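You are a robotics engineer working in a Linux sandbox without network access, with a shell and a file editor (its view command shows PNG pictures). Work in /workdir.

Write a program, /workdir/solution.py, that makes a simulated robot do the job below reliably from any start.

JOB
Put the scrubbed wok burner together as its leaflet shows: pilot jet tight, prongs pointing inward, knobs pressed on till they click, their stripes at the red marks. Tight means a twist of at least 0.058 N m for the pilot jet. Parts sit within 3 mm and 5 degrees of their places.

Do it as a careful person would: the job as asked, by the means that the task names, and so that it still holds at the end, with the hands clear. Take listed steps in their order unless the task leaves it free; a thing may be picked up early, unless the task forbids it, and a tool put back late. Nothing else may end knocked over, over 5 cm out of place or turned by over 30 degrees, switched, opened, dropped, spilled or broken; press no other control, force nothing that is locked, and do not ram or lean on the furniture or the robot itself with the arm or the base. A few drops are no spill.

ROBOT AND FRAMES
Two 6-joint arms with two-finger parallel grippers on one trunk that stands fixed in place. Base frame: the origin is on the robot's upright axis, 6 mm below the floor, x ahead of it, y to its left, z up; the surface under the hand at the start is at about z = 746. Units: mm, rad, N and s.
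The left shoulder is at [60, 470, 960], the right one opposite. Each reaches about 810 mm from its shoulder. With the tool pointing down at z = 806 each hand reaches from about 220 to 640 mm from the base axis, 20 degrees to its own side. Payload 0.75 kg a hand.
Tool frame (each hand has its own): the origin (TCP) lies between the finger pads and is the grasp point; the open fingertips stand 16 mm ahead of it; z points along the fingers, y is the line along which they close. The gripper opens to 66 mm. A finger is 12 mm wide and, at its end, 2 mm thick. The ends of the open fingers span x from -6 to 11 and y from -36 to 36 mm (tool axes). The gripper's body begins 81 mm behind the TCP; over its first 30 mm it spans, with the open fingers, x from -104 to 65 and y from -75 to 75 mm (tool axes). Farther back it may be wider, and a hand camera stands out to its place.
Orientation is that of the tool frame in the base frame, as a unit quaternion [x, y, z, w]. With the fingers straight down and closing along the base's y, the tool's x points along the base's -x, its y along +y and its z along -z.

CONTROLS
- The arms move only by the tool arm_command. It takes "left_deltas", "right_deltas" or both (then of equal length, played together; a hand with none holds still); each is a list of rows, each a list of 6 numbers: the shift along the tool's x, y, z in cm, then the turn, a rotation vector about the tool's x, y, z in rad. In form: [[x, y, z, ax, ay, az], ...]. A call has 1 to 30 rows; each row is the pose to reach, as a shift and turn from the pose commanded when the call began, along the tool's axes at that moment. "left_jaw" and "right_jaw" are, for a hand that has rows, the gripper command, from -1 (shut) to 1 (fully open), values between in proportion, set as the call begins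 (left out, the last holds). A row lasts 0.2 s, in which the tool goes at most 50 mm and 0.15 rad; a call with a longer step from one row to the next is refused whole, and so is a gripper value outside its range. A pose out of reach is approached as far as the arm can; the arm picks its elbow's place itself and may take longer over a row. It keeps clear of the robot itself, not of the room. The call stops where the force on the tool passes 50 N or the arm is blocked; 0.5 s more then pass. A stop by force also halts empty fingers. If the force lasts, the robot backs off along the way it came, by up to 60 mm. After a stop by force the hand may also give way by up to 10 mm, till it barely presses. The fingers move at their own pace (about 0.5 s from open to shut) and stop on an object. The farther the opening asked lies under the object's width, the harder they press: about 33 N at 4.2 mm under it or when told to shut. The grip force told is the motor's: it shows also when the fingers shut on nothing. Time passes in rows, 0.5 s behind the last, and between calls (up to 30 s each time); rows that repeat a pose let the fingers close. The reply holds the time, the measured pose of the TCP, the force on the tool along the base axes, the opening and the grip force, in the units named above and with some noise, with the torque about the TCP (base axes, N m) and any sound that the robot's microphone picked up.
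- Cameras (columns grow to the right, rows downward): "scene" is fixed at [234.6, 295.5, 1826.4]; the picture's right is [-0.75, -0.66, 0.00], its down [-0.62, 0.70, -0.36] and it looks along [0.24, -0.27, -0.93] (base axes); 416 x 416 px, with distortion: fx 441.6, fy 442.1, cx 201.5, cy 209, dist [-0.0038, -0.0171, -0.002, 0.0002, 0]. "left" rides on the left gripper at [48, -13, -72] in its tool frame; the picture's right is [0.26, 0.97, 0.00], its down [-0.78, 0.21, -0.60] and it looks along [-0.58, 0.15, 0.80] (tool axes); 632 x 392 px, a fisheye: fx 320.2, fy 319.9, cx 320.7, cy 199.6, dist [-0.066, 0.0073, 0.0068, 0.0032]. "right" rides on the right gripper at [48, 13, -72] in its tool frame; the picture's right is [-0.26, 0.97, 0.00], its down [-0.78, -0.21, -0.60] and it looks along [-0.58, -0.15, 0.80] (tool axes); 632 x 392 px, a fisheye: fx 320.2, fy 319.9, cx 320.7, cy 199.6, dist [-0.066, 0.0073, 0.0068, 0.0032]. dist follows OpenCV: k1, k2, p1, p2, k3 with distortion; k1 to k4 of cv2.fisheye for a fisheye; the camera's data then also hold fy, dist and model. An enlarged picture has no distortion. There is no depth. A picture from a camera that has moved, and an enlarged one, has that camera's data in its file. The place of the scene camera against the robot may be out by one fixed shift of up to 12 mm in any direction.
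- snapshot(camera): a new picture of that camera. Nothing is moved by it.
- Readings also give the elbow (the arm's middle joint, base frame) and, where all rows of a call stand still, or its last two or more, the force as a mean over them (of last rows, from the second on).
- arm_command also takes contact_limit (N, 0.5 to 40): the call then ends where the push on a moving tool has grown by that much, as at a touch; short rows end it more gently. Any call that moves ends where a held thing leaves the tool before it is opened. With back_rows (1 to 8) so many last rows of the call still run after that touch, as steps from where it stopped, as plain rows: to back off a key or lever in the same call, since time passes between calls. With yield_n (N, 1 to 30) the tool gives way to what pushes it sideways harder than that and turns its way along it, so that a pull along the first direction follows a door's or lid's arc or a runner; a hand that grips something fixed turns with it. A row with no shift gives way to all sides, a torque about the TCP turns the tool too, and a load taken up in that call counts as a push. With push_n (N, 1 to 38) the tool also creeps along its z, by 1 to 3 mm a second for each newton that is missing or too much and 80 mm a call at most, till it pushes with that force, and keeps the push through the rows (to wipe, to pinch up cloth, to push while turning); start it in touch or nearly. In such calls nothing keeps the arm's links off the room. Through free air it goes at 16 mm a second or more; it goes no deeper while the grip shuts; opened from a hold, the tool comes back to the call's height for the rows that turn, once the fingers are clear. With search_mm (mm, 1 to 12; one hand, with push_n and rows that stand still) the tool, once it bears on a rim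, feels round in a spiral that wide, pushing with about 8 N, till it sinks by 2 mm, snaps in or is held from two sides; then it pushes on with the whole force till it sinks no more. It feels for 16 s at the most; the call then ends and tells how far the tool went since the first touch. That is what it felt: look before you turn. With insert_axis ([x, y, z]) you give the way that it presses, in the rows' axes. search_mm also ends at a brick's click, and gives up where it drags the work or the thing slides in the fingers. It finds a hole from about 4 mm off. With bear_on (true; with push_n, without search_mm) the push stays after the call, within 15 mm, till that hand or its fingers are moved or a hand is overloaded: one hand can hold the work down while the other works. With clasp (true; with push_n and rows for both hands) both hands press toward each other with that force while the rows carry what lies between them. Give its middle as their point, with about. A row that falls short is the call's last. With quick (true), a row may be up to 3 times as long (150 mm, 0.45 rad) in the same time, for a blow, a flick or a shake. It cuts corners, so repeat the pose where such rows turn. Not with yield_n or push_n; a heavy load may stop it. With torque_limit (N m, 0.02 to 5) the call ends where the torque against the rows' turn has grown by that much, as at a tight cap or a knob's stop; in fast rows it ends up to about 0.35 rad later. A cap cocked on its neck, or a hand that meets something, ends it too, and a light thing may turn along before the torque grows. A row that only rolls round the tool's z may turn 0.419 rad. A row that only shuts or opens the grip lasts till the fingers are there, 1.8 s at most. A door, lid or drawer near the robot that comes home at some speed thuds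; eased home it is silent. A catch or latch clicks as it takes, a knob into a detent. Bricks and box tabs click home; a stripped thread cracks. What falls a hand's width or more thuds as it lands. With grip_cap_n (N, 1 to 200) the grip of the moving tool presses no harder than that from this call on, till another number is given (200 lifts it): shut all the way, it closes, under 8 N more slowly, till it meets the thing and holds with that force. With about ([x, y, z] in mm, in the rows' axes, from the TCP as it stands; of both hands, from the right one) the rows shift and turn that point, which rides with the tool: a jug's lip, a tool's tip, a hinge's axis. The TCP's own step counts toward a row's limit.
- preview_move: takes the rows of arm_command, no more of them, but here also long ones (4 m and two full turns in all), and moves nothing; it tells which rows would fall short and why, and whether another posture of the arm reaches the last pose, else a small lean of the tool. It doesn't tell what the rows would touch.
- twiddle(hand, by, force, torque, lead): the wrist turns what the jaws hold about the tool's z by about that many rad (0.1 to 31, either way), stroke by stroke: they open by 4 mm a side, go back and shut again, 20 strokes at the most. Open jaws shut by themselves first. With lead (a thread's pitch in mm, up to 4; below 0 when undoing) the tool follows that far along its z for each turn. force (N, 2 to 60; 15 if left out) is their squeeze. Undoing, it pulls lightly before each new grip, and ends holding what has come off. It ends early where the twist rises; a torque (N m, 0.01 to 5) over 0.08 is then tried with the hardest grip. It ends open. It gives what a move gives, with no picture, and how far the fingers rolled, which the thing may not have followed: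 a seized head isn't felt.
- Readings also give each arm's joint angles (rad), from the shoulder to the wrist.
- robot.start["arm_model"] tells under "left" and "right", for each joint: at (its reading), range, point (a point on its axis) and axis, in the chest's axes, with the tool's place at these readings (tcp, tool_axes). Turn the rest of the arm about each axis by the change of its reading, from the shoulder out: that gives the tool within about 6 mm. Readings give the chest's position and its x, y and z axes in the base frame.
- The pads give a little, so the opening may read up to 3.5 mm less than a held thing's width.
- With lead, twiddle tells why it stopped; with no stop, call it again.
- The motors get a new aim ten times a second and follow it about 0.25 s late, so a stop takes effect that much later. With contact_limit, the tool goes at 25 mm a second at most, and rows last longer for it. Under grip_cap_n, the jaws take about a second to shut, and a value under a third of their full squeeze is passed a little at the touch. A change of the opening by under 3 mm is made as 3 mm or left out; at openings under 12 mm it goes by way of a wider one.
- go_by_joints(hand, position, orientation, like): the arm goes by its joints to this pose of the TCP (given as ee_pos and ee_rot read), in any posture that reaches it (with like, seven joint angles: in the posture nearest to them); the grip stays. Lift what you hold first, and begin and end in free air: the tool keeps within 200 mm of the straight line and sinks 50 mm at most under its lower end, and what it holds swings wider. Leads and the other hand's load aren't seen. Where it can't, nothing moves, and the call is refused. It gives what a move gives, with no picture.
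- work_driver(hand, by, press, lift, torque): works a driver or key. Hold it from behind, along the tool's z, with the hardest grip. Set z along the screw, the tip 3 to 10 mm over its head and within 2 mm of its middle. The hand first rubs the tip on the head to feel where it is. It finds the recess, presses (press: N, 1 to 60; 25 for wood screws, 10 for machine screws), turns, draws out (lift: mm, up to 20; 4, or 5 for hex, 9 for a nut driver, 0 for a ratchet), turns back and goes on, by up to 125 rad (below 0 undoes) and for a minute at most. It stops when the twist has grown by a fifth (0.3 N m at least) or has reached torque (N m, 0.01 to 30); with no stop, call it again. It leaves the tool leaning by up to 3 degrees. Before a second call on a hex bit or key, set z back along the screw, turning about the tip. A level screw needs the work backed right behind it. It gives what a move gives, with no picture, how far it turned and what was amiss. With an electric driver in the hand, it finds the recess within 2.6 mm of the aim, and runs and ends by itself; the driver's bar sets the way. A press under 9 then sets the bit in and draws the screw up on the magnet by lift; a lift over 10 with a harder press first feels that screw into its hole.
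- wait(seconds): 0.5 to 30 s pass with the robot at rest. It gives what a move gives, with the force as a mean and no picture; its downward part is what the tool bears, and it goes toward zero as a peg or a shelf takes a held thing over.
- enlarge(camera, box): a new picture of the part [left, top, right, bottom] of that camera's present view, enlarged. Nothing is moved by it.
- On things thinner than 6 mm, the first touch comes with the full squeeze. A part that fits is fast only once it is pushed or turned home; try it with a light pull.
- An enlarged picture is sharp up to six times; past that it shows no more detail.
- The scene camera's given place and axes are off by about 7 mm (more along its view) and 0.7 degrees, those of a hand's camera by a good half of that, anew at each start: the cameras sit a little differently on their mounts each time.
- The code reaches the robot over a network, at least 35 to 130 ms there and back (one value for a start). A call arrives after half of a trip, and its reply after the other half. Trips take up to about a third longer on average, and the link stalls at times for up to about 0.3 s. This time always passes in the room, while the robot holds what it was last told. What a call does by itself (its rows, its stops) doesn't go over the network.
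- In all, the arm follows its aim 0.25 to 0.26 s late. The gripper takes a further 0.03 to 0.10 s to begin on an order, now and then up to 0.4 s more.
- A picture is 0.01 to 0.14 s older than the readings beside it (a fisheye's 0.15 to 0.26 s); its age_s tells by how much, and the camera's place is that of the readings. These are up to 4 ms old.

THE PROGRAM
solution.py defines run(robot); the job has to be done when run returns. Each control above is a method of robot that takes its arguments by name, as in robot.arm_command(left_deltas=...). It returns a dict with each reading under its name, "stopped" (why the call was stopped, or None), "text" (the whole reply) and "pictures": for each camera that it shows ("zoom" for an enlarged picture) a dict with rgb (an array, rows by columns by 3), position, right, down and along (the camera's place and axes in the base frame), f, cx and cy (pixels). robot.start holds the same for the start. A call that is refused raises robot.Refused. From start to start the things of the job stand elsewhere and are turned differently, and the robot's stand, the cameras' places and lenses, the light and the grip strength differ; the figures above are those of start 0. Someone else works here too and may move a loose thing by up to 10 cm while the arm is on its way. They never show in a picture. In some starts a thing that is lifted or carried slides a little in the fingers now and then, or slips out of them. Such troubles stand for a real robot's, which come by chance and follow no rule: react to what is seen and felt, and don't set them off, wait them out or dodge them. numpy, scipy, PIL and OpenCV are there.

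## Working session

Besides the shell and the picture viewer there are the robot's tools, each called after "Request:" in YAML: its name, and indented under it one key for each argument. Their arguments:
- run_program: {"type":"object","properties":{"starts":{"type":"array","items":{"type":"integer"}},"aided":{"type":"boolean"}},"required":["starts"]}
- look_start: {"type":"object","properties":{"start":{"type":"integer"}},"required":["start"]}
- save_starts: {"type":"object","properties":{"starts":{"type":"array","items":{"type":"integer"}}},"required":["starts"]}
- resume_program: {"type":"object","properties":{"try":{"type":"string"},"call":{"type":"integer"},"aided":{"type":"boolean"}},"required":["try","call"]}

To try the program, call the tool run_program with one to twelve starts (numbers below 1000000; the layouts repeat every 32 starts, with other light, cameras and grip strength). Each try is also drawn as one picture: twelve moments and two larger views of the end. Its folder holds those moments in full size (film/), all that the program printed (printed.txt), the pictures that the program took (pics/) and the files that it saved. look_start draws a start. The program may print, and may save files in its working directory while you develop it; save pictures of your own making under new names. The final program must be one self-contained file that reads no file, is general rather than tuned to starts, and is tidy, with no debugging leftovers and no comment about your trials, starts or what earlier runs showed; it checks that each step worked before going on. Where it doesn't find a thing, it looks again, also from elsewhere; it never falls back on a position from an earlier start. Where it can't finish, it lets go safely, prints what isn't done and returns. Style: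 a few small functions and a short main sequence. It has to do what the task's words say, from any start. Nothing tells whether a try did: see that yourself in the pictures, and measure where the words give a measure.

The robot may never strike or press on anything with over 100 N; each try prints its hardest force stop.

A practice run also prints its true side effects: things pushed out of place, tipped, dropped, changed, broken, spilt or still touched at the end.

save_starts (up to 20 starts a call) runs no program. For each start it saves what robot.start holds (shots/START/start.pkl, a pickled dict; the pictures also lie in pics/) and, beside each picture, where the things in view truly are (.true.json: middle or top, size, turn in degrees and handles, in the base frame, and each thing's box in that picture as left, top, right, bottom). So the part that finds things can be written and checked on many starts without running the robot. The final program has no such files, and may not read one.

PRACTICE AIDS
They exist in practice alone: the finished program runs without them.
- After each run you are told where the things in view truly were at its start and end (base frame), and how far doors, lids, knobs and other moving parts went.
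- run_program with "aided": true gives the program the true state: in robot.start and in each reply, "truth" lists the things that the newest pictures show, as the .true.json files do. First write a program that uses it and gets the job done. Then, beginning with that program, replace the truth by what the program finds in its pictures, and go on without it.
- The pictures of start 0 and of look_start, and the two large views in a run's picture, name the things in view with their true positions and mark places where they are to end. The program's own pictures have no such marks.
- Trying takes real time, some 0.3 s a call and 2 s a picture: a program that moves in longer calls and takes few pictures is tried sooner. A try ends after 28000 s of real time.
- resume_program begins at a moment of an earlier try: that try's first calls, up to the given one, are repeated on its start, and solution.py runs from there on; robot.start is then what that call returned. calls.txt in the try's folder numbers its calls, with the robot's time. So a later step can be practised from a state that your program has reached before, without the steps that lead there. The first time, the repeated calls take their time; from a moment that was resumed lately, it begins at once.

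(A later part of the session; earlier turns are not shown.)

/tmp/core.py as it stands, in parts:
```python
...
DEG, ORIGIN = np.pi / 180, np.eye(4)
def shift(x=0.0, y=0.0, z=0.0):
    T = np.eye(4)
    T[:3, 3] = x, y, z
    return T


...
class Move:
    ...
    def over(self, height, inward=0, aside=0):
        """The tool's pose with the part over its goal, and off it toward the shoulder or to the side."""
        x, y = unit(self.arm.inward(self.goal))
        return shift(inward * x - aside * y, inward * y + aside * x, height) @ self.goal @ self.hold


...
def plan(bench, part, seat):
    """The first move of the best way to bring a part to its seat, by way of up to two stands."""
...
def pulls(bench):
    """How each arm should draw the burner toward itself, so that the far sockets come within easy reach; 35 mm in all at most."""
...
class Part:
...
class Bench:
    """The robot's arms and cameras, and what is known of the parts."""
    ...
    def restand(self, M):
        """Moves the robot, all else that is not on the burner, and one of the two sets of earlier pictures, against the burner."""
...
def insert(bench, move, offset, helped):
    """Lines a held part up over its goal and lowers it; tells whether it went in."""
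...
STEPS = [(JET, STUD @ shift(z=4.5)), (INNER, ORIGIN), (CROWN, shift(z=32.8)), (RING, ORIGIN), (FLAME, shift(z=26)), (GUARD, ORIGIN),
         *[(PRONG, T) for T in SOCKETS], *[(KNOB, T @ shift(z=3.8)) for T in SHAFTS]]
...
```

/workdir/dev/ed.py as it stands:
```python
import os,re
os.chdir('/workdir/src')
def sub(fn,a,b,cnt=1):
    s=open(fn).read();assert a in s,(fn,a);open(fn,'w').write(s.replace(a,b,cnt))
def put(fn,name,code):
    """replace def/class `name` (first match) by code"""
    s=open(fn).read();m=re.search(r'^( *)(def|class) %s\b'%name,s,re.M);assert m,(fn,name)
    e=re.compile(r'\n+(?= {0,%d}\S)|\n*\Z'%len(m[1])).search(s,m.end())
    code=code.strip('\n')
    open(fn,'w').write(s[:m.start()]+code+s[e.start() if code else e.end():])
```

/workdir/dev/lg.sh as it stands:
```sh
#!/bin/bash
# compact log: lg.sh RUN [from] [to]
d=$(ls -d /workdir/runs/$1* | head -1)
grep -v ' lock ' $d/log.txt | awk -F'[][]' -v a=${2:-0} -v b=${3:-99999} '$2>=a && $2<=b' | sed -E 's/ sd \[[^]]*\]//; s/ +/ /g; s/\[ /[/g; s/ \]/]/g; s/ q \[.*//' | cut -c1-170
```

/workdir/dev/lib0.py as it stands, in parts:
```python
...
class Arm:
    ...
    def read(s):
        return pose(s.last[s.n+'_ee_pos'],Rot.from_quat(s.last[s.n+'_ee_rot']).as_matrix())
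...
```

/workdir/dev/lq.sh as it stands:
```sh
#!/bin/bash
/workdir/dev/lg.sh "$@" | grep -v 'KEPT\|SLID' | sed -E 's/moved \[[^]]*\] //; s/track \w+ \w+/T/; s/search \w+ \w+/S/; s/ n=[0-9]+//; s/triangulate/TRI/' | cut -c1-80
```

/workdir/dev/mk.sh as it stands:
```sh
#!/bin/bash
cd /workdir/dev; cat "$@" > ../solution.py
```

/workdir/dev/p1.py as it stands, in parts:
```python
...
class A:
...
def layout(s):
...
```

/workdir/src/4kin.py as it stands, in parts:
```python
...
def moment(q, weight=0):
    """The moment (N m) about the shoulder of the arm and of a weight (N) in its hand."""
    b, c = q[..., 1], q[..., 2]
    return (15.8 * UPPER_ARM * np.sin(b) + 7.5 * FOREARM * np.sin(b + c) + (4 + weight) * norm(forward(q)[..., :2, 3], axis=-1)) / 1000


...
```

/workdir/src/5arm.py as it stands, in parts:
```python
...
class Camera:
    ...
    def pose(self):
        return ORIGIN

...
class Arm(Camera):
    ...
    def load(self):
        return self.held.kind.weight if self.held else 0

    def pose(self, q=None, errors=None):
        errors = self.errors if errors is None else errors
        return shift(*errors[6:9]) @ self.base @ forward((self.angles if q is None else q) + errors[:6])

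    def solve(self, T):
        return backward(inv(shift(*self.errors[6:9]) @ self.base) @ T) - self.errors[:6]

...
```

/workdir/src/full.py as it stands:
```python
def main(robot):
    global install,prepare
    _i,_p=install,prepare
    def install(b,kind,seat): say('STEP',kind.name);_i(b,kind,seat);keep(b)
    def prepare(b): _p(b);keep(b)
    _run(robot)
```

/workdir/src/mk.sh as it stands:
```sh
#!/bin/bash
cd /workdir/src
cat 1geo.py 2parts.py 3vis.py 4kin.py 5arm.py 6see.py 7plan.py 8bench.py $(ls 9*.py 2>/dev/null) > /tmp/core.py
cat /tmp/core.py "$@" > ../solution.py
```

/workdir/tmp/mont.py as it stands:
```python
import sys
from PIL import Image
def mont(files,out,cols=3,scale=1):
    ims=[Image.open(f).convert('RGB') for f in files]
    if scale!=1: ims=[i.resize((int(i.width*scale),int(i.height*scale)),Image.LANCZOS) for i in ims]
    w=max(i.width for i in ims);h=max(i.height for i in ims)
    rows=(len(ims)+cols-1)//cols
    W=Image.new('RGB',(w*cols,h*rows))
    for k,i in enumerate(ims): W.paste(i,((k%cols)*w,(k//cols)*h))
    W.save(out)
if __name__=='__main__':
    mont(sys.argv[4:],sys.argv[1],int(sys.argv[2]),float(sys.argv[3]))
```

```bash
cd /workdir/dev; cat > /tmp/e2.py <<'E'
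import sys;sys.path.insert(0,'/workdir/dev')
from ed import *
sub('5arm.py','''        return self.held.kind.weight if self.held else 0
''','''        """The weight in the hand; a heavy part is reckoned heavier for each time that the arm has stalled."""
        return self.held.kind.weight + 2.5 * self.stops * self.held.kind.heavy if self.held else 0
''')
E
python /tmp/e2.py; ../src/mk.sh dbg.py full.py; cat > p8.py <<'E'
from p1 import *
class Sc: mount=ORIGIN
for s in range(32):
    n=5;W,P=layout(s);b=Bench.__new__(Bench);b.arms=[A('L',W),A('R',W)];b.stand=W;b.board=ORIGIN;b.parts=[Part(k,T) for k,T in P];b.scene=Sc();b.earlier=[]
    for a in b.arms: a.shoulder=inv(W)@a.base;a.held=None;a.side=1 if a.name=="L" else -1
    for kind,seat in STEPS[:n]:
        p=[p for p in b.parts if p.kind is kind and p.seat is None][0];p.pose=p.seat=seat
    b.restand(shift(*-pulls(b).sum(0)))
    kind,seat=STEPS[n];p=[p for p in b.parts if p.kind is kind and p.seat is None][0]
    m=plan(b,p,seat);q=m.arm.solve(p.pose@m.hold)
    print(s,np.round(p.pose[:2,3]),m.arm.name,round(np.degrees(np.arccos(-m.hold[2,2]))),m.last,'%.1f'%m.cost,'M %.1f'%moment(q,3),np.round((p.pose@m.hold-p.pose)[:2,3]),q,'seat M %.1f'%moment(m.arm.solve(m.over(0)),3))
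E
OMP_NUM_THREADS=1 python p8.py
```

```text
0 [ 87. 230.] L 10 True 0.3 M 9.4 [-80.   5.] [-0.2  0.9  1.2 -0.2  1.  -1.8] seat M 10.3
1 [ 12. 256.] L 25 True 1.1 M 10.1 [44. 67.] [-0.2  1.   1.1 -0.3  0.7 -2.4] seat M 10.9
2 [ 60. 250.] L 30 True 2.5 M 9.9 [-77. -21.] [-0.3  1.   1.1 -0.6  0.8 -1.8] seat M 11.3
3 [ 61. 251.] L 30 True 2.2 M 10.0 [-77. -21.] [-0.3  1.   1.1 -0.6  0.8 -1.8] seat M 11.2
4 [  0. 231.] L 15 True -0.1 M 8.5 [-49.  63.] [-0.4  0.8  1.5  0.3  0.7  2. ] seat M 10.6
5 [ 32. 259.] L 10 True -0.1 M 8.4 [-58.  55.] [-0.3  0.8  1.5  0.2  0.8  1.9] seat M 10.6
6 [ 42. 294.] L 30 True 4.2 M 10.1 [-80.  -7.] [-0.1  1.   1.  -0.6  1.1 -1.5] seat M 11.3
7 [ 83. 265.] L 20 True 0.3 M 9.1 [-56.  57.] [-0.4  0.9  1.3  0.4  0.9  1.7] seat M 10.7
8 [ 78. 280.] L 30 True 2.6 M 9.8 [-77. -19.] [-0.2  1.   1.2 -0.6  0.8 -1.7] seat M 11.4
9 [ 45. 227.] L 25 True 3.5 M 10.2 [-70.  39.] [-0.5  1.1  0.9  0.5  1.1  1.6] seat M 11.0
10 [ 62. 250.] L 10 True 0.5 M 9.8 [-79.  -9.] [-0.2  1.   1.1 -0.2  1.  -1.8] seat M 10.4
11 [ 27. 265.] L 35 True 3.5 M 9.9 [29. 74.] [-0.3  0.9  1.3 -0.4  0.4 -2.6] seat M 11.4
12 [ 61. 250.] L 10 True 0.2 M 9.4 [-71.  35.] [-0.3  0.9  1.2  0.2  1.   1.7] seat M 10.5
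13 [ 62. 291.] L 30 True 1.4 M 10.1 [-80.   3.] [-0.5  1.1  0.8  0.5  1.4  1. ] seat M 11.1
14 [ 16. 270.] L 10 True -0.2 M 8.4 [-63.  49.] [-0.1  0.8  1.4 -0.2  1.  -1.1] seat M 10.4
15 [ 74. 263.] L 20 True 0.6 M 9.7 [-56.  57.] [-0.3  0.9  1.2  0.4  0.9  1.9] seat M 10.8
16 [ 16. 252.] L 25 True 1.3 M 10.0 [34. 72.] [-0.2  1.   1.2 -0.3  0.6 -2.6] seat M 11.0
17 [ 89. 230.] L 10 True 0.3 M 9.5 [-79.   5.] [-0.2  0.9  1.2 -0.2  1.  -1.7] seat M 10.3
18 [ 60. 251.] L 35 True 2.9 M 9.9 [-80.  -6.] [-0.3  1.   1.2 -0.8  0.9 -1.5] seat M 11.4
19 [ 61. 250.] L 25 True 0.9 M 9.8 [-65.  46.] [-0.4  1.   1.1  0.5  1.   1.6] seat M 10.9
20 [ 48. 284.] L 20 True 0.1 M 8.6 [-60.  53.] [-0.4  0.8  1.5  0.5  0.8  1.6] seat M 10.8
21 [ 36. 253.] L 30 True 1.3 M 9.9 [-80.   7.] [-0.6  1.1  0.9  0.5  1.4  1. ] seat M 11.1
22 [ 63. 250.] L 10 True -0.1 M 8.7 [-64.  47.] [-0.4  0.8  1.4  0.2  0.9  1.7] seat M 10.5
23 [ 63. 249.] L 20 True 0.5 M 9.4 [-56.  57.] [-0.4  0.9  1.2  0.4  0.9  1.9] seat M 10.7
24 [ 41. 254.] L 10 True -0.2 M 8.5 [-62.  50.] [-0.1  0.8  1.4 -0.2  1.  -1. ] seat M 10.2
25 [ 63. 250.] L 25 True 0.9 M 9.9 [-65.  46.] [-0.5  1.   1.1  0.5  1.   1.6] seat M 10.9
26 [ 81. 267.] L 10 True 0.2 M 9.2 [-79.   5.] [-0.2  0.9  1.2 -0.2  1.  -1.7] seat M 10.4
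27 [ 49. 274.] L 35 False 13.9 M 11.1 [-78. -16.] [-0.4  1.2  0.8 -0.6  0.9 -1.9] seat M 9.0
28 [ 89. 270.] L 20 True 0.6 M 9.7 [-56.  57.] [-0.3  1.   1.2  0.4  0.9  1.8] seat M 10.9
29 [ 22. 292.] L 10 True -0.2 M 8.3 [-59.  54.] [ 0.1  0.8  1.4 -0.2  1.  -0.8] seat M 10.2
30 [ 66. 313.] L 30 True 2.2 M 9.4 [-77. -19.] [-0.1  0.9  1.3 -0.7  0.8 -1.6] seat M 11.3
31 [ 62. 252.] L 30 False 4.4 M 10.2 [-80.  -1.] [-0.4  1.   1.1 -0.6  0.8 -1.8] seat M 8.7
```

```bash
cd /workdir; cp -r src tmp/src_bak12; python -c "import ast;ast.parse(open('solution.py').read())"
```

```text
(no output)
```

Request:
run_program:
  starts: [39,61,66,27,31,108,109,110,111,112,113,114]
  aided: true

```text
start 39: the program ran to its end; ended at 1631 s after 1123 calls; force stops 0; side effects: none; picture: runs/052_start39/film.png
truly, at the start (base frame, mm): inner burner middle [505.0, -157.0, 772.0], turned -102.0 degrees; flame crown middle [605.0, -143.0, 763.0], turned 130.0 degrees; burner ring middle [742.0, -242.0, 768.0], turned -165.0 degrees; flame ring middle [559.0, -254.0, 760.0], turned -85.0 degrees; wind guard middle [617.0, 294.0, 775.0], turned -85.0 degrees; wok prong middle [420.0, 361.0, 793.0], turned -85.0 degrees; wok prong middle [425.0, 309.0, 793.0], turned -85.0 degrees; wok prong middle [430.0, 258.0, 793.0], turned -85.0 degrees; wok prong middle [435.0, 206.0, 793.0], turned -85.0 degrees; pilot jet middle [385.0, -130.0, 747.0], turned 172.0 degrees; gas knob middle [429.0, -212.0, 767.0], turned -2.0 degrees; gas knob middle [403.0, -293.0, 755.0], turned -38.0 degrees; wok burner body middle [560.0, 38.0, 783.0], turned -85.0 degrees; burner board middle [568.0, 38.0, 753.0], turned -85.0 degrees
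truly, at the end (base frame, mm): inner burner middle [558.0, 56.0, 817.0], turned 21.0 degrees; flame crown middle [558.0, 55.0, 840.0], turned -130.0 degrees; burner ring middle [558.0, 59.0, 813.0], turned 92.0 degrees; flame ring middle [557.0, 58.0, 831.0], turned -137.0 degrees; wind guard middle [557.0, 58.0, 820.0], turned -121.0 degrees; wok prong middle [506.0, -8.0, 838.0], turned -38.0 degrees; wok prong middle [492.0, 109.0, 838.0], turned -128.0 degrees; wok prong middle [624.0, 5.0, 838.0], turned 51.0 degrees; wok prong middle [610.0, 123.0, 838.0], turned 142.0 degrees; pilot jet middle [494.0, 50.0, 820.0], turned 114.0 degrees; gas knob middle [422.0, 92.0, 816.0], turned -84.0 degrees; gas knob middle [433.0, -7.0, 816.0], turned -84.0 degrees; staff t-shirt middle [468.0, 564.0, 783.0], its own corners (two of the hem, then the upper outer ends) [[375.0, 547.0, 744.0], [477.0, 584.0, 741.0], [400.0, 428.0, 751.0], [394.0, 617.0, 741.0]], the middle of its top edge [582.0, 542.0, 745.0], 12% lying open
real 2362 s

start 61: the program ran to its end; ended at 1530 s after 1057 calls; force stops 0; side effects: none; picture: runs/052_start61/film.png
truly, at the start (base frame, mm): inner burner middle [533.0, -39.0, 763.0], turned -84.0 degrees; flame crown middle [608.0, -66.0, 755.0], turned -143.0 degrees; burner ring middle [746.0, -208.0, 758.0], turned 174.0 degrees; flame ring middle [588.0, -197.0, 751.0], turned -155.0 degrees; wind guard middle [561.0, 424.0, 766.0], turned -173.0 degrees; wok prong middle [407.0, 450.0, 784.0], turned -84.0 degrees; wok prong middle [412.0, 399.0, 784.0], turned -84.0 degrees; wok prong middle [418.0, 347.0, 784.0], turned -84.0 degrees; wok prong middle [424.0, 295.0, 784.0], turned -84.0 degrees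; pilot jet middle [342.0, 11.0, 739.0], turned -42.0 degrees; gas knob middle [394.0, -112.0, 746.0], turned 98.0 degrees; gas knob middle [371.0, -174.0, 746.0], turned -17.0 degrees; wok burner body middle [552.0, 129.0, 775.0], turned -84.0 degrees; burner board middle [560.0, 130.0, 744.0], turned -84.0 degrees
truly, at the end (base frame, mm): inner burner middle [570.0, 130.0, 808.0], turned 132.0 degrees; flame crown middle [570.0, 129.0, 832.0], turned -37.0 degrees; burner ring middle [570.0, 132.0, 805.0], turned 140.0 degrees; flame ring middle [570.0, 132.0, 822.0], turned -179.0 degrees; wind guard middle [569.0, 132.0, 811.0], turned -180.0 degrees; wok prong middle [505.0, 183.0, 829.0], turned -128.0 degrees; wok prong middle [518.0, 66.0, 829.0], turned -38.0 degrees; wok prong middle [636.0, 79.0, 829.0], turned 50.0 degrees; wok prong middle [622.0, 196.0, 829.0], turned 141.0 degrees; pilot jet middle [506.0, 124.0, 811.0], turned 55.0 degrees; gas knob middle [445.0, 67.0, 807.0], turned -83.0 degrees; gas knob middle [434.0, 167.0, 807.0], turned -83.0 degrees; staff t-shirt middle [451.0, 654.0, 775.0], its own corners (two of the hem, then the upper outer ends) [[358.0, 635.0, 736.0], [460.0, 674.0, 733.0], [385.0, 516.0, 743.0], [376.0, 706.0, 732.0]], the middle of its top edge [565.0, 633.0, 736.0], 12% lying open
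real 2118 s

start 66: the program ran to its end; ended at 1321 s after 889 calls; force stops 0; side effects: none; picture: runs/052_start66/film.png
truly, at the start (base frame, mm): inner burner middle [483.0, -188.0, 778.0], turned 49.0 degrees; flame crown middle [682.0, -189.0, 769.0], turned 8.0 degrees; burner ring middle [657.0, -375.0, 774.0], turned 164.0 degrees; flame ring middle [514.0, -317.0, 766.0], turned 84.0 degrees; wind guard middle [648.0, 225.0, 781.0], turned -94.0 degrees; wok prong middle [464.0, 322.0, 799.0], turned -94.0 degrees; wok prong middle [461.0, 270.0, 799.0], turned -94.0 degrees; wok prong middle [458.0, 218.0, 799.0], turned -94.0 degrees; wok prong middle [455.0, 166.0, 799.0], turned -94.0 degrees; pilot jet middle [419.0, -140.0, 765.0], turned 95.0 degrees; gas knob middle [321.0, -194.0, 761.0], turned 111.0 degrees; gas knob middle [360.0, -384.0, 768.0], turned -34.0 degrees; wok burner body middle [553.0, -19.0, 789.0], turned -94.0 degrees; burner board middle [560.0, -20.0, 759.0], turned -94.0 degrees
truly, at the end (base frame, mm): inner burner middle [570.0, -20.0, 823.0], turned -78.0 degrees; flame crown middle [571.0, -19.0, 846.0], turned -9.0 degrees; burner ring middle [570.0, -20.0, 819.0], turned 125.0 degrees; flame ring middle [570.0, -20.0, 837.0], turned -104.0 degrees; wind guard middle [570.0, -19.0, 826.0], turned -91.0 degrees; wok prong middle [508.0, -76.0, 844.0], turned -48.0 degrees; wok prong middle [515.0, 42.0, 844.0], turned -139.0 degrees; wok prong middle [633.0, 35.0, 844.0], turned 131.0 degrees; wok prong middle [625.0, -83.0, 844.0], turned 41.0 degrees; pilot jet middle [506.0, -17.0, 826.0], turned -89.0 degrees; gas knob middle [443.0, 37.0, 822.0], turned -94.0 degrees; gas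 knob middle [437.0, -63.0, 822.0], turned -93.0 degrees; staff t-shirt middle [543.0, 515.0, 789.0], its own corners (two of the hem, then the upper outer ends) [[449.0, 512.0, 750.0], [555.0, 533.0, 747.0], [455.0, 391.0, 758.0], [478.0, 579.0, 747.0]], the middle of its top edge [652.0, 475.0, 751.0], 12% lying open
real 2091 s

start 27: the program ran to its end; ended at 1640 s after 1204 calls; force stops 0; side effects: none; picture: runs/052_start27/film.png
truly, at the start (base frame, mm): inner burner middle [583.0, -271.0, 764.0], turned -93.0 degrees; flame crown middle [724.0, -293.0, 756.0], turned 63.0 degrees; burner ring middle [772.0, -422.0, 761.0], turned 86.0 degrees; flame ring middle [597.0, -364.0, 752.0], turned -4.0 degrees; wind guard middle [682.0, 146.0, 767.0], turned 74.0 degrees; wok prong middle [538.0, 233.0, 785.0], turned -93.0 degrees; wok prong middle [535.0, 181.0, 785.0], turned -93.0 degrees; wok prong middle [532.0, 129.0, 785.0], turned -93.0 degrees; wok prong middle [530.0, 77.0, 785.0], turned -93.0 degrees; pilot jet middle [443.0, -301.0, 740.0], turned -68.0 degrees; gas knob middle [489.0, -377.0, 759.0], turned 69.0 degrees; gas knob middle [416.0, -392.0, 747.0], turned -101.0 degrees; wok burner body middle [630.0, -108.0, 776.0], turned -93.0 degrees; burner board middle [637.0, -108.0, 745.0], turned -93.0 degrees
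truly, at the end (base frame, mm): inner burner middle [622.0, -106.0, 809.0], turned 179.0 degrees; flame crown middle [623.0, -106.0, 833.0], turned 75.0 degrees; burner ring middle [623.0, -107.0, 806.0], turned 111.0 degrees; flame ring middle [622.0, -107.0, 823.0], turned -60.0 degrees; wind guard middle [622.0, -107.0, 812.0], turned -75.0 degrees; wok prong middle [567.0, -43.0, 830.0], turned -139.0 degrees; wok prong middle [558.0, -161.0, 830.0], turned -49.0 degrees; wok prong middle [677.0, -170.0, 830.0], turned 41.0 degrees; wok prong middle [685.0, -51.0, 830.0], turned 131.0 degrees; pilot jet middle [558.0, -102.0, 812.0], turned 151.0 degrees; gas knob middle [495.0, -48.0, 808.0], turned -94.0 degrees; gas knob middle [488.0, -147.0, 808.0], turned -95.0 degrees
real 2614 s

start 31: the program ran to its end; ended at 1521 s after 1128 calls; force stops 0; side effects: none; picture: runs/052_start31/film.png
truly, at the start (base frame, mm): inner burner middle [518.0, -234.0, 762.0], turned -143.0 degrees; flame crown middle [731.0, -220.0, 753.0], turned -158.0 degrees; burner ring middle [730.0, -415.0, 758.0], turned 94.0 degrees; flame ring middle [590.0, -338.0, 750.0], turned 4.0 degrees; wind guard middle [629.0, 162.0, 765.0], turned 79.0 degrees; wok prong middle [465.0, 253.0, 783.0], turned -87.0 degrees; wok prong middle [467.0, 201.0, 783.0], turned -87.0 degrees; wok prong middle [470.0, 149.0, 783.0], turned -87.0 degrees; wok prong middle [472.0, 98.0, 783.0], turned -87.0 degrees; pilot jet middle [452.0, -237.0, 749.0], turned -14.0 degrees; gas knob middle [390.0, -308.0, 745.0], turned -171.0 degrees; gas knob middle [401.0, -367.0, 745.0], turned 121.0 degrees; wok burner body middle [591.0, -76.0, 773.0], turned -87.0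 degrees; burner board middle [599.0, -75.0, 743.0], turned -87.0 degrees
truly, at the end (base frame, mm): inner burner middle [581.0, -72.0, 807.0], turned 88.0 degrees; flame crown middle [581.0, -71.0, 830.0], turned -102.0 degrees; burner ring middle [580.0, -73.0, 803.0], turned 112.0 degrees; flame ring middle [579.0, -72.0, 821.0], turned -66.0 degrees; wind guard middle [582.0, -72.0, 810.0], turned -9.0 degrees; wok prong middle [642.0, -129.0, 828.0], turned 49.0 degrees; wok prong middle [637.0, -10.0, 828.0], turned 138.0 degrees; wok prong middle [524.0, -134.0, 828.0], turned -42.0 degrees; wok prong middle [519.0, -16.0, 828.0], turned -132.0 degrees; pilot jet middle [517.0, -75.0, 810.0], turned -176.0 degrees; gas knob middle [452.0, -128.0, 806.0], turned -87.0 degrees; gas knob middle [447.0, -28.0, 806.0], turned -87.0 degrees; folded staff t-shirt middle [341.0, 703.0, 759.0], turned -86.0 degrees; folded staff t-shirt middle [336.0, 697.0, 740.0], turned -89.0 degrees; staff t-shirt middle [521.0, 454.0, 774.0], its own corners (two of the hem, then the upper outer ends) [[427.0, 440.0, 734.0], [531.0, 473.0, 732.0], [447.0, 321.0, 742.0], [449.0, 510.0, 731.0]], the middle of its top edge [633.0, 427.0, 735.0], 12% lying open
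real 2228 s

start 108: the program ran to its end; ended at 1419 s after 983 calls; force stops 0; side effects: none; picture: runs/052_start108/film.png
truly, at the start (base frame, mm): inner burner middle [490.0, -103.0, 774.0], turned -93.0 degrees; flame crown middle [568.0, -124.0, 765.0], turned 97.0 degrees; burner ring middle [646.0, -270.0, 770.0], turned -139.0 degrees; flame ring middle [494.0, -228.0, 762.0], turned -93.0 degrees; wind guard middle [626.0, 306.0, 777.0], turned -93.0 degrees; wok prong middle [440.0, 400.0, 795.0], turned -93.0 degrees; wok prong middle [438.0, 348.0, 795.0], turned -93.0 degrees; wok prong middle [435.0, 296.0, 795.0], turned -93.0 degrees; wok prong middle [433.0, 244.0, 795.0], turned -93.0 degrees; pilot jet middle [335.0, -36.0, 749.0], turned 1.0 degrees; gas knob middle [397.0, -169.0, 769.0], turned -93.0 degrees; gas knob middle [388.0, -290.0, 769.0], turned -132.0 degrees; wok burner body middle [535.0, 60.0, 785.0], turned -93.0 degrees; burner board middle [542.0, 60.0, 755.0], turned -93.0 degrees
truly, at the end (base frame, mm): inner burner middle [552.0, 59.0, 819.0], turned -119.0 degrees; flame crown middle [552.0, 58.0, 842.0], turned -99.0 degrees; burner ring middle [553.0, 60.0, 815.0], turned -147.0 degrees; flame ring middle [553.0, 60.0, 833.0], turned -176.0 degrees; wind guard middle [551.0, 59.0, 822.0], turned -86.0 degrees; wok prong middle [609.0, -3.0, 840.0], turned 42.0 degrees; wok prong middle [496.0, 121.0, 840.0], turned -138.0 degrees; wok prong middle [491.0, 3.0, 840.0], turned -48.0 degrees; wok prong middle [615.0, 116.0, 840.0], turned 133.0 degrees; pilot jet middle [488.0, 62.0, 822.0], turned 38.0 degrees; gas knob middle [424.0, 115.0, 818.0], turned -93.0 degrees; gas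 knob middle [419.0, 16.0, 818.0], turned -92.0 degrees; staff t-shirt middle [515.0, 594.0, 786.0], its own corners (two of the hem, then the upper outer ends) [[421.0, 589.0, 746.0], [527.0, 613.0, 744.0], [429.0, 468.0, 754.0], [449.0, 657.0, 743.0]], the middle of its top edge [625.0, 556.0, 747.0], 12% lying open
real 2212 s

start 109: the program ran to its end; ended at 1645 s after 1055 calls; force stops 0; side effects: none; picture: runs/052_start109/film.png
truly, at the start (base frame, mm): inner burner middle [563.0, -151.0, 776.0], turned 80.0 degrees; flame crown middle [685.0, -154.0, 768.0], turned 46.0 degrees; burner ring middle [743.0, -306.0, 773.0], turned 99.0 degrees; flame ring middle [581.0, -264.0, 764.0], turned -87.0 degrees; wind guard middle [632.0, 301.0, 779.0], turned 106.0 degrees; wok prong middle [467.0, 356.0, 797.0], turned -87.0 degrees; wok prong middle [470.0, 304.0, 797.0], turned -87.0 degrees; wok prong middle [472.0, 252.0, 797.0], turned -87.0 degrees; wok prong middle [475.0, 200.0, 797.0], turned -87.0 degrees; pilot jet middle [398.0, -171.0, 752.0], turned 8.0 degrees; gas knob middle [478.0, -214.0, 771.0], turned -87.0 degrees; gas knob middle [402.0, -323.0, 758.0], turned 173.0 degrees; wok burner body middle [594.0, 27.0, 788.0], turned -87.0 degrees
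truly, at the end (base frame, mm): inner burner middle [594.0, 9.0, 821.0], turned 32.0 degrees; flame crown middle [594.0, 8.0, 845.0], turned 22.0 degrees; burner ring middle [594.0, 11.0, 818.0], turned 29.0 degrees; flame ring middle [594.0, 10.0, 835.0], turned 7.0 degrees; wind guard middle [595.0, 9.0, 824.0], turned 18.0 degrees; wok prong middle [535.0, -49.0, 842.0], turned -45.0 degrees; wok prong middle [653.0, 68.0, 842.0], turned 136.0 degrees; wok prong middle [534.0, 68.0, 842.0], turned -135.0 degrees; wok prong middle [653.0, -49.0, 842.0], turned 45.0 degrees; pilot jet middle [530.0, 9.0, 824.0], turned 124.0 degrees; gas knob middle [463.0, 59.0, 820.0], turned -90.0 degrees; gas knob middle [463.0, -41.0, 820.0], turned -90.0 degrees; staff t-shirt middle [523.0, 557.0, 788.0], its own corners (two of the hem, then the upper outer ends) [[430.0, 543.0, 749.0], [533.0, 576.0, 746.0], [450.0, 423.0, 756.0], [451.0, 613.0, 745.0]], the middle of its top edge [636.0, 530.0, 749.0], 12% lying open
real 2421 s

start 110: the program ran to its end; ended at 1563 s after 1057 calls; force stops 0; side effects: none; picture: runs/052_start110/film.png
truly, at the start (base frame, mm): inner burner middle [472.0, -90.0, 770.0], turned -129.0 degrees; flame crown middle [685.0, -108.0, 762.0], turned 162.0 degrees; burner ring middle [696.0, -275.0, 767.0], turned -70.0 degrees; flame ring middle [557.0, -214.0, 758.0], turned -85.0 degrees; wind guard middle [567.0, 350.0, 773.0], turned -89.0 degrees; wok prong middle [416.0, 401.0, 791.0], turned -85.0 degrees; wok prong middle [421.0, 349.0, 791.0], turned -85.0 degrees; wok prong middle [426.0, 297.0, 791.0], turned -85.0 degrees; wok prong middle [431.0, 246.0, 791.0], turned -85.0 degrees; pilot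 jet middle [386.0, -124.0, 745.0], turned -102.0 degrees; gas knob middle [426.0, -222.0, 765.0], turned 174.0 degrees; gas knob middle [414.0, -299.0, 759.0], turned 22.0 degrees; wok burner body middle [557.0, 78.0, 782.0], turned -85.0 degrees; burner board middle [565.0, 78.0, 751.0], turned -85.0 degrees
truly, at the end (base frame, mm): inner burner middle [575.0, 78.0, 815.0], turned 115.0 degrees; flame crown middle [575.0, 78.0, 839.0], turned 111.0 degrees; burner ring middle [575.0, 79.0, 812.0], turned 57.0 degrees; flame ring middle [574.0, 79.0, 829.0], turned -29.0 degrees; wind guard middle [575.0, 79.0, 818.0], turned -102.0 degrees; wok prong middle [522.0, 15.0, 836.0], turned -40.0 degrees; wok prong middle [510.0, 132.0, 836.0], turned -130.0 degrees; wok prong middle [640.0, 26.0, 836.0], turned 50.0 degrees; wok prong middle [628.0, 143.0, 836.0], turned 141.0 degrees; pilot jet middle [511.0, 73.0, 818.0], turned 16.0 degrees; gas knob middle [440.0, 117.0, 814.0], turned -85.0 degrees; gas knob middle [449.0, 17.0, 814.0], turned -83.0 degrees; staff t-shirt middle [463.0, 604.0, 782.0], its own corners (two of the hem, then the upper outer ends) [[370.0, 586.0, 743.0], [472.0, 624.0, 740.0], [396.0, 467.0, 750.0], [389.0, 657.0, 739.0]], the middle of its top edge [577.0, 582.0, 743.0], 12% lying open
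real 2267 s

start 111: the program ran to its end; ended at 2660 s after 980 calls; force stops 0; side effects: none; picture: runs/052_start111/film.png
truly, at the start (base frame, mm): inner burner middle [525.0, -125.0, 773.0], turned -91.0 degrees; flame crown middle [607.0, -144.0, 764.0], turned 170.0 degrees; burner ring middle [694.0, -336.0, 769.0], turned -141.0 degrees; flame ring middle [534.0, -250.0, 761.0], turned -91.0 degrees; wind guard middle [647.0, 289.0, 776.0], turned -91.0 degrees; wok prong middle [458.0, 376.0, 794.0], turned -91.0 degrees; wok prong middle [457.0, 324.0, 794.0], turned -91.0 degrees; wok prong middle [457.0, 272.0, 794.0], turned -91.0 degrees; wok prong middle [456.0, 220.0, 794.0], turned -91.0 degrees; pilot jet middle [339.0, -165.0, 748.0], turned 133.0 degrees; gas knob middle [411.0, -195.0, 768.0], turned -97.0 degrees; gas knob middle [401.0, -265.0, 768.0], turned -75.0 degrees; wok burner body middle [564.0, 40.0, 784.0], turned -91.0 degrees; burner board middle [572.0, 40.0, 754.0], turned -91.0 degrees
truly, at the end (base frame, mm): inner burner middle [551.0, 43.0, 818.0], turned -141.0 degrees; flame crown middle [551.0, 43.0, 841.0], turned -133.0 degrees; burner ring middle [551.0, 45.0, 814.0], turned -179.0 degrees; flame ring middle [551.0, 45.0, 832.0], turned 24.0 degrees; wind guard middle [550.0, 43.0, 821.0], turned -116.0 degrees; wok prong middle [457.0, 376.0, 794.0], turned -91.0 degrees; wok prong middle [610.0, -15.0, 839.0], turned 45.0 degrees; wok prong middle [508.0, 5.0, 832.0], turned 45.0 degrees; wok prong middle [610.0, 103.0, 839.0], turned 135.0 degrees; pilot jet middle [487.0, 44.0, 821.0], turned -170.0 degrees; gas knob middle [411.0, -195.0, 768.0], turned -96.0 degrees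; gas knob middle [400.0, -265.0, 768.0], turned -74.0 degrees; wok burner body middle [534.0, 44.0, 784.0], turned -90.0 degrees; burner board middle [571.0, 40.0, 754.0], turned -91.0 degrees
CUT
real 4202 s

start 112: the program ran to its end; ended at 1428 s after 980 calls; force stops 0; side effects: none; picture: runs/052_start112/film.png
truly, at the start (base frame, mm): inner burner middle [494.0, -168.0, 773.0], turned -164.0 degrees; flame crown middle [587.0, -161.0, 764.0], turned 97.0 degrees; burner ring middle [705.0, -319.0, 769.0], turned 147.0 degrees; flame ring middle [533.0, -275.0, 761.0], turned -90.0 degrees; wind guard middle [596.0, 267.0, 776.0], turned -180.0 degrees; wok prong middle [456.0, 351.0, 794.0], turned -90.0 degrees; wok prong middle [456.0, 299.0, 794.0], turned -90.0 degrees; wok prong middle [455.0, 247.0, 794.0], turned -90.0 degrees; wok prong middle [455.0, 195.0, 794.0], turned -90.0 degrees; pilot jet middle [367.0, -190.0, 748.0], turned 24.0 degrees; gas knob middle [338.0, -288.0, 756.0], turned 165.0 degrees; gas knob middle [416.0, -335.0, 768.0], turned 93.0 degrees; wok burner body middle [563.0, 15.0, 784.0], turned -90.0 degrees; burner board middle [571.0, 15.0, 754.0], turned -90.0 degrees
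truly, at the end (base frame, mm): inner burner middle [580.0, 15.0, 818.0], turned -98.0 degrees; flame crown middle [579.0, 15.0, 841.0], turned 113.0 degrees; burner ring middle [579.0, 17.0, 814.0], turned 103.0 degrees; flame ring middle [579.0, 15.0, 832.0], turned -166.0 degrees; wind guard middle [581.0, 15.0, 821.0], turned 148.0 degrees; wok prong middle [520.0, -42.0, 839.0], turned -48.0 degrees; wok prong middle [521.0, 76.0, 839.0], turned -136.0 degrees; wok prong middle [639.0, -44.0, 839.0], turned 44.0 degrees; wok prong middle [640.0, 74.0, 839.0], turned 134.0 degrees; pilot jet middle [516.0, 17.0, 821.0], turned -162.0 degrees; gas knob middle [450.0, 68.0, 817.0], turned -91.0 degrees; gas knob middle [448.0, -32.0, 817.0], turned -91.0 degrees; folded staff t-shirt middle [354.0, 802.0, 751.0], turned -92.0 degrees; staff t-shirt middle [524.0, 548.0, 785.0], its own corners (two of the hem, then the upper outer ends) [[430.0, 540.0, 745.0], [535.0, 567.0, 743.0], [442.0, 419.0, 753.0], [455.0, 608.0, 742.0]], the middle of its top edge [635.0, 515.0, 746.0], 12% lying open
real 2166 s

start 113: the program ran to its end; ended at 1599 s after 1089 calls; force stops 0; side effects: none; picture: runs/052_start113/film.png
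truly, at the start (base frame, mm): inner burner middle [540.0, -101.0, 765.0], turned -87.0 degrees; flame crown middle [661.0, -88.0, 757.0], turned 175.0 degrees; burner ring middle [699.0, -267.0, 762.0], turned -170.0 degrees; flame ring middle [556.0, -225.0, 753.0], turned -87.0 degrees; wind guard middle [634.0, 320.0, 768.0], turned -87.0 degrees; wok prong middle [441.0, 395.0, 786.0], turned -87.0 degrees; wok prong middle [443.0, 343.0, 786.0], turned -87.0 degrees; wok prong middle [446.0, 291.0, 786.0], turned -87.0 degrees; wok prong middle [449.0, 239.0, 786.0], turned -87.0 degrees; pilot jet middle [373.0, -87.0, 741.0], turned 72.0 degrees; gas knob middle [403.0, -185.0, 754.0], turned -164.0 degrees; gas knob middle [408.0, -315.0, 754.0], turned 60.0 degrees; wok burner body middle [568.0, 66.0, 777.0], turned -87.0 degrees; burner board middle [576.0, 66.0, 746.0], turned -87.0 degrees
truly, at the end (base frame, mm): inner burner middle [564.0, 84.0, 810.0], turned 86.0 degrees; flame crown middle [565.0, 83.0, 834.0], turned 154.0 degrees; burner ring middle [563.0, 85.0, 807.0], turned -12.0 degrees; flame ring middle [563.0, 85.0, 824.0], turned -68.0 degrees; wind guard middle [564.0, 84.0, 813.0], turned -138.0 degrees; wok prong middle [510.0, 21.0, 831.0], turned -41.0 degrees; wok prong middle [500.0, 138.0, 831.0], turned -130.0 degrees; wok prong middle [628.0, 30.0, 831.0], turned 49.0 degrees; wok prong middle [618.0, 148.0, 831.0], turned 140.0 degrees; pilot jet middle [500.0, 80.0, 813.0], turned 173.0 degrees; gas knob middle [429.0, 124.0, 809.0], turned -86.0 degrees; gas knob middle [437.0, 25.0, 809.0], turned -85.0 degrees; staff t-shirt middle [496.0, 595.0, 777.0], its own corners (two of the hem, then the upper outer ends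) [[403.0, 582.0, 738.0], [506.0, 615.0, 735.0], [423.0, 462.0, 745.0], [424.0, 651.0, 734.0]], the middle of its top edge [609.0, 569.0, 738.0], 12% lying open
real 2341 s

start 114: the program ran to its end; ended at 1246 s after 897 calls; force stops 0; side effects: none; picture: runs/052_start114/film.png
truly, at the start (base frame, mm): inner burner middle [464.0, -200.0, 778.0], turned 83.0 degrees; flame crown middle [662.0, -222.0, 769.0], turned -129.0 degrees; burner ring middle [648.0, -391.0, 774.0], turned -5.0 degrees; flame ring middle [491.0, -335.0, 766.0], turned -94.0 degrees; wind guard middle [632.0, 197.0, 781.0], turned -94.0 degrees; wok prong middle [448.0, 294.0, 799.0], turned -94.0 degrees; wok prong middle [445.0, 242.0, 799.0], turned -94.0 degrees; wok prong middle [441.0, 190.0, 799.0], turned -94.0 degrees; wok prong middle [438.0, 138.0, 799.0], turned -94.0 degrees; pilot jet middle [322.0, -112.0, 753.0], turned -36.0 degrees; gas knob middle [367.0, -236.0, 773.0], turned -1.0 degrees; gas knob middle [330.0, -370.0, 761.0], turned -138.0 degrees; wok burner body middle [537.0, -47.0, 789.0], turned -94.0 degrees; burner board middle [544.0, -48.0, 759.0], turned -94.0 degrees
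truly, at the end (base frame, mm): inner burner middle [554.0, -47.0, 823.0], turned -48.0 degrees; flame crown middle [555.0, -46.0, 846.0], turned -114.0 degrees; burner ring middle [555.0, -50.0, 819.0], turned 85.0 degrees; flame ring middle [554.0, -49.0, 837.0], turned 173.0 degrees; wind guard middle [554.0, -50.0, 826.0], turned -74.0 degrees; wok prong middle [492.0, -103.0, 844.0], turned -47.0 degrees; wok prong middle [499.0, 14.0, 844.0], turned -139.0 degrees; wok prong middle [617.0, 7.0, 844.0], turned 131.0 degrees; wok prong middle [610.0, -110.0, 844.0], turned 42.0 degrees; pilot jet middle [491.0, -44.0, 826.0], turned 150.0 degrees; gas knob middle [427.0, 10.0, 822.0], turned -94.0 degrees; gas knob middle [421.0, -90.0, 822.0], turned -94.0 degrees; staff t-shirt middle [526.0, 487.0, 790.0], its own corners (two of the hem, then the upper outer ends) [[432.0, 484.0, 750.0], [538.0, 505.0, 748.0], [438.0, 363.0, 758.0], [461.0, 551.0, 747.0]], the middle of its top edge [635.0, 447.0, 751.0], 12% lying open
real 1956 s
```

```bash
cd /workdir/dev; python br.py 052
```

```text
27: |J@56 drag drag R95u> R55u+ T15 |I@267 R30u+ |C@315 R35u+ |R@357 R40u# drag R25u+ |F@428 R25u+ |G@472 L25u> !!stopped_in_row_4_left_hand_the !was_stopped@506? R25u+ |P@559 L40d>+? R30d=>+ R55d+ |P@711 L40d>+ R30d=>+ R35d=+ |P@880 L45d>+ R30d=>+ R10u=+ |P@1042 L40d+ |K@1108 R20u+* |K@1145 R5u+* |C@1186 |F@1189 |P@1190 |P@1193 |P@1196 |P@1199 end@1200
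31: |J@58 drag drag R85d> R50u+ T16 |I@285 R25u+ |C@335 R40u+ |R@380 R25u+ |F@422 R20u+ |G@469 L30u>? R10u !longer_there@519?? R15u+ |P@582 L25d>+ R25d=>+ R45u+ |P@758 L25d>+ R35d=+ |P@882 L55u=+ |P@938 L30d+ |K@996 R10u+* |K@1037 R10u--+* |C@1106 |F@1111 |P@1112 |P@1115 |P@1118 |P@1121 end@1124
39: |J@56 drag R95u> drag R50u+ T16 |I@296 R10u> L25u+ |C@384 R20u> L25u+ |R@455 R45u# drag R25u> L20u+ |F@582 R40u+ |G@618 L10u+ |P@662 L25d=+ |P@718 L45d+ |P@769 L25d=-+ |P@847 L0d+ |K@902 R10u> L10u+* |K@984 R15u !longer_there@993? R10u> R15u+* |C@1097 |F@1102 |P@1103 |P@1108 |P@1113 |P@1116 end@1119
61: |J@56 R55u !!stopped_in_row_4_right_hand_th !was_stopped@77??? L95u>? L55u+ T15 |I@274 R20u> L15u+ |C@367 R25u> L15u+ |R@437 R45u#> drag R25u> L10u+ |F@546 R10u> L10u+ |G@624 L10u+ |P@659 L20d=+ |P@708 L35d+ |P@760 L15d=+ |P@817 L0d+ |K@872 R10u> L10u+* |K@956 R10u> L10u+* |C@1039 |F@1042 |P@1043 |P@1044 |P@1047 |P@1050 end@1053
66: |J@58 R90d#> R55u+ T16 |I@237 R30u+ |C@287 R30u+ |R@327 R25u+ |F@372 R30u+ |G@410 L30u+ |P@453 L45u=+ |P@504 L15d>+ R35d=+ |P@611 L40d=+ |P@675 L15d+ |K@732 R25u+* |K@784 R45u> R5u-+* |C@867 |F@870 |P@871 |P@874 |P@879 |P@882 end@885
108: |J@56 R65u+ T15 |I@201 R10u> L20u+ |C@292 R10u> L25u+ |R@365 R10u> L20u !!stopped_in_row_9_left_hand_the !was_stopped@439? L20u+ |F@490 R40u+ |G@546 L10u+ |P@601 L30d=+ |P@653 L45u+ |P@708 L20d=+ |P@765 L0d+ |K@822 R10u> L5u+* |K@901 R20u-+* |C@959 |F@964 |P@965 |P@968 |P@971 |P@976 end@979
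109: |J@56 drag R55u+ T15 |I@215 drag R45u !longer_there@246 drag? R40u+ drag |C@347 R40u+ |R@388 R35u# drag R15u> L25u+ |F@495 R35u+ |G@538 L30u+ |P@582 L45u=+ |P@636 L15d>+ R45u=+ |P@750 L40d=+ |P@813 L15d+ |K@878 R10u> L10u+* |K@952 R90d=> R5d+* |C@1033 |F@1038 |P@1039 |P@1044 |P@1047 |P@1048 end@1051
110: |J@59 R55u+ T16 |I@204 L35u !!stopped_in_row_4_left_hand_the !was_stopped@225???????? R10u>? L25u+ |C@328 R45d> L25u+ |R@406 R25u>? L20u+ |F@493 R10u> L20u+ |G@566 L10u+ |P@616 L25d=+ |P@667 L45d+ |P@719 L25d=+ |P@776 L0d+ |K@831 R10u> L10u !longer_there@892? R10u> L10u+* |K@984 R35u+* |C@1035 |F@1038 |P@1039 |P@1044 |P@1047 |P@1050 end@1053
111: |J@56 drag R50u+ T18 |I@247 drag R10u> L25u+ |C@358 R40u+ |R@402 R15u> !!stopped_in_row_2_right_hand_th !was_stopped@442? L20u+ |F@489 R35u+ |G@526 L10u+ |P@570 L30d=-+ |P@640 L45d+ |P@696 L25d= !!stopped_in_row_4_left_hand_the !was_stopped@715? L40d> !the_hand@743? L25d= !!stopped_in_row_16_left_hand_th !was_stopped@775??????????????????????????????????????????????????? !be_found@867?????????????????????????????????????????????? !be_found@951??????????? end@980
112: |J@55 R70u-+ T16 |I@217 R45u+ |C@264 R40u+ |R@298 R20u> L25u+ |F@383 R35u+ |G@426 L20u+ |P@470 L40d=-+ |P@549 L10d>-+ R45u=+ |P@702 L35d=+ |P@765 L10d+ |K@836 R10u> L10u+* |K@914 R10u+* |C@954 |F@959 |P@960 |P@965 |P@970 |P@973 end@976
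113: |J@56 drag L70u+ T30 |I@310 R10u> L20u+ |C@388 R40u> L20u !longer_there@434?????? L20u+ |R@498 R25u> L15u+ |F@588 R10u> L15u+ |G@669 L10u+ |P@710 L25d=+ |P@762 L40d+ |P@813 L20d=+ |P@865 L0d+ |K@919 R10u> L10u-+* |K@1020 R25u+* |C@1067 |F@1072 |P@1073 |P@1076 |P@1079 |P@1082 end@1085
114: |J@56 R60u+ T16 |I@202 R25u+ |C@247 R25u+ |R@290 R20u+ |F@337 R20u+ |G@383 L35u+ |P@424 L45u=+ L45u= |P@514 L15d>+ R30d=+ |P@626 L45d=+ |P@689 L20d+ L25d |K@780 R15u+* |K@825 R5u-+* |C@875 |F@878 |P@879 |P@882 |P@887 |P@890 end@893
```

```bash
cd /workdir/dev; ./lq.sh 052_start111 696 830 | cut -c1-90; cd ../runs/052_start111; ls o07[0-9]*.jpg | tr '\n' ' '; ls film
```

```text
[696] T 0.72 at [70.8 -71.4 -0.5] t0.7 truth[-0.1 0. 0.5] t0
[696] seated True [0.3 -0. 0.4 1.1]
[696] seated True [0.3 -0. 0.4 1.1]
[696] STEP wok prong
[699] T 0.92 at [-112.8 231.6 -45.5] t0.2 truth[-0.1 -3.4 0.5] t0
[699] seated False [305.8 -45.5 0.2 45.5]
[699] pick wok prong left slant 25 down w 55 op 65.8 cost 4.2 last [-71.4 -71.4 
[702] T 0.93 at [-111.9 231.5 -46.3] t0.6 truth[-0.8 -3. 1.1] t0
[711] lower False F 1.5/1.2 [-0.5 -0.2 -1.4] [-0.1 0.3 0.1]
[713] jaws 0 54.5 29.5
[713] carry wok prong left slant 25 down w 55 op 54.5 cost 4.2 last [-71.4 -71.4
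[714] !! stopped in row 4 (left hand): the held thing left the tool; the command
[715] MISHAP the left arm was stopped
[717] jaws 10.0 10.0 0.0
[720] jaws 76.0 66.0 0.1
[724] T 0.44 at [-104.8 227.7 -13.5] t8.0 truth[2.5 1.6 -31.7] t16
[724] S 0.67 [-126.7 229.8 -29.1] t64 truth[-4.2 -2.7 23.] t16
[724] rethink True
[724] seated False [306.3 -29.1 64.2 44.9]
[724] pick wok prong left slant 40 down w 12 op 66.0 cost 8.2 stand [-260. -240.
[727] T 0.55 at [-130.4 222.8 -23.7] t67.4 truth[-0.7 -0.2 20.1] t16
[735] lower False F 1.4/1.2 [-0.8 0.4 -0.1] [-0.2 0.4 -0.]
[737] jaws 0 9.0 30.1
[737] carry wok prong left slant 40 down w 12 op 9.0 cost 8.2 stand [-260. -240.
[739] T 0.47 at [-129.3 225.4 -7.4] t68.2 truth[-0.8 -1.8 19.4] t15
[742] T 0.15 at [-124.4 225.6 -21.4] t60.6 truth[-5.4 -1.9 28.5] t15
[742] TRI [-129.3 225.4 -7.4] t68.2 truth[-0.8 -1.8 20.4] t15
[743] T 0.82 at [-129.4 220. 62.4] t120.8 truth[17.7 -0.6 -14.5] t15
[743] MISHAP the wok prong sits askew in the hand
[746] lower True F 8.5/0.1 [-0.6 0.8 67.6] [0.1 -0.2 -0.3]
[749] jaws 18.5 18.5 0.0
[752] jaws 76.0 66.0 0.0
[758] T 0.27 at [-131.3 207.7 43.3] t118.0 truth[18.7 1.9 -14.2] t16
[758] S 0.79 [-105.8 234.4 -46.6] t16 truth[-8.3 -5.7 7.9] t16
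[758] rethink True
[758] seated False [307.7 -46.6 16.5 45.6]
[758] pick wok prong left slant 25 down w 55 op 66.0 cost 4.1 last [-71.4 -71.4 
[761] T 0.93 at [-113.4 231.2 -40.6] t16.5 truth[-0.5 -2.6 1.8] t16
[769] lower False F 1.8/0.2 [0.5 -1. 0.7] [-0.2 -0.4 0.]
[771] jaws 0 54.5 29.7
[771] carry wok prong left slant 25 down w 55 op 54.5 cost 4.1 last [-71.4 -71.4
[773] T 0.84 at [-110.5 219.8 -29.3] t10.8 truth[-0.7 -3.7 0.3] t11
[774] !! stopped in row 16 (left hand): the held thing left the tool; the comman
[775] MISHAP the left arm was stopped
[777] jaws 10.0 10.0 0.1
[780] jaws 76.0 66.0 0.0
[784] T 0.21 at [-70.7 -15.3 74.9] t2.8 truth[12.1 -33.4 -81.7] t90
[784] S 0.49 [6.2 -91.2 28.8] t56 truth[-38.6 17. -19.8] t90
[784] rethink False
[786] S 0.38 [-145.8 -183. 12.5] t121 truth[110.1 182.5 42.7] t90
[787] S 0.42 [-76.8 11.4 4.7] t32 truth[47. -17.6 2.4] t90
[788] S 0.49 [195.3 -225.4 -53.9] t26 truth[-168.1 174.6 64.3] t0
[789] S 0.46 [-83.1 72.6 1.3] t7 truth[49.5 -92. -6.1] t90
[799] S 0.38 [-165. 21.6 -7.1] t94 truth[118.2 -100.1 61.5] t90
[800] S 0.51 [-168.6 101.4 9.1] t86 truth[130.2 -100.8 5.] t90
[801] S 0.41 [-167.7 -47.1 7.5] t82 truth[130.5 46.2 4.3] t90
[802] S 0.48 [-23.1 -31.8 47.1] t56 truth[-16.1 -45.7 -35.1] t90
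[803] S 0.54 [-165.1 -24.8 -9.] t93 truth[119.6 25.9 62.3] t90
[804] S 0.50 [-7.7 -87.2 57.8] t96 truth[25.6 12.2 -7.8] t0
[807] T 0.39 at [-22. -34.2 49.] t64.9 truth[-13.9 -45.4 -31.8] t90
[807] S 0.43 [22.3 30.6 42.8] t60 truth[-25.6 -55.4 -21.9] t90
[807] rethink False
[809] S 0.56 [-110. 331.7 -45.1] t2 truth[-1.1 1.2 -0.3] t0
[810] S 0.41 [-133. -248. -32.1] t55 truth[108.7 184. 34.6] t90
[811] S 0.54 [-104.9 373.3 -35.7] t60 truth[1.3 -7.2 4.4] t0
[812] S 0.41 [-156.4 231.3 -8.5] t93 truth[59.7 60.8 24.4] t0
[813] S 0.40 [-150.9 315.1 -48.] t59 truth[60.6 42.7 7.8] t0
[814] S 0.67 [220. -244.2 -55.1] t31 truth[-176.9 202.1 57.8] t0
[817] T 0.34 at [211. -241.7 -62.2] t31.2 truth[-167.1 199.3 64.5] t0
[817] S 0.34 [208.4 -228.2 -47.6] t57 truth[-129.2 183.8 51.9] t0
[817] rethink False
[819] S 0.50 [-27.1 67.1 22.3] t11 truth[69.1 8.1 -19.4] t0
[820] S 0.43 [-128.2 -174. 21.6] t100 truth[100.2 169.1 36.5] t90
[821] S none
[822] S 0.52 [-44.2 -47.5 23.4] t52 truth[17.9 -30.2 -3.4] t90
[823] S 0.52 [-37.7 -41. 71.2] t120 truth[18. 15. -1.8] t90
[829] T 0.42 at [-63.5 -54.8 4.1] t8.2 truth[11.8 3.9 -12.3] t90
[829] S 0.39 [-1.5 -27.1 49.8] t86 truth[-3.5 5. -1.1] t90
[829] rethink False
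o0702.jpg o0724.jpg o0727.jpg o0739.jpg o0742.jpg o0743.jpg o0758.jpg o0761.jpg o0773.jpg o0784.jpg o0786.jpg o0787.jpg o0788.jpg o0789.jpg o0799.jpg 00_0s.png
01_58s.png
02_147s.png
03_231s.png
04_368s.png
05_569s.png
06_878s.png
07_1081s.png
08_1342s.png
09_1696s.png
10_2345s.png
11_2660s.png
```

```bash
cd /workdir/runs/052_start111; python ../../tmp/mont.py ../../tmp/m.png 3 .75 o0724.jpg o0743.jpg o0784.jpg o0802.jpg o0807.jpg o0829.jpg
```

```text
(no output)
```

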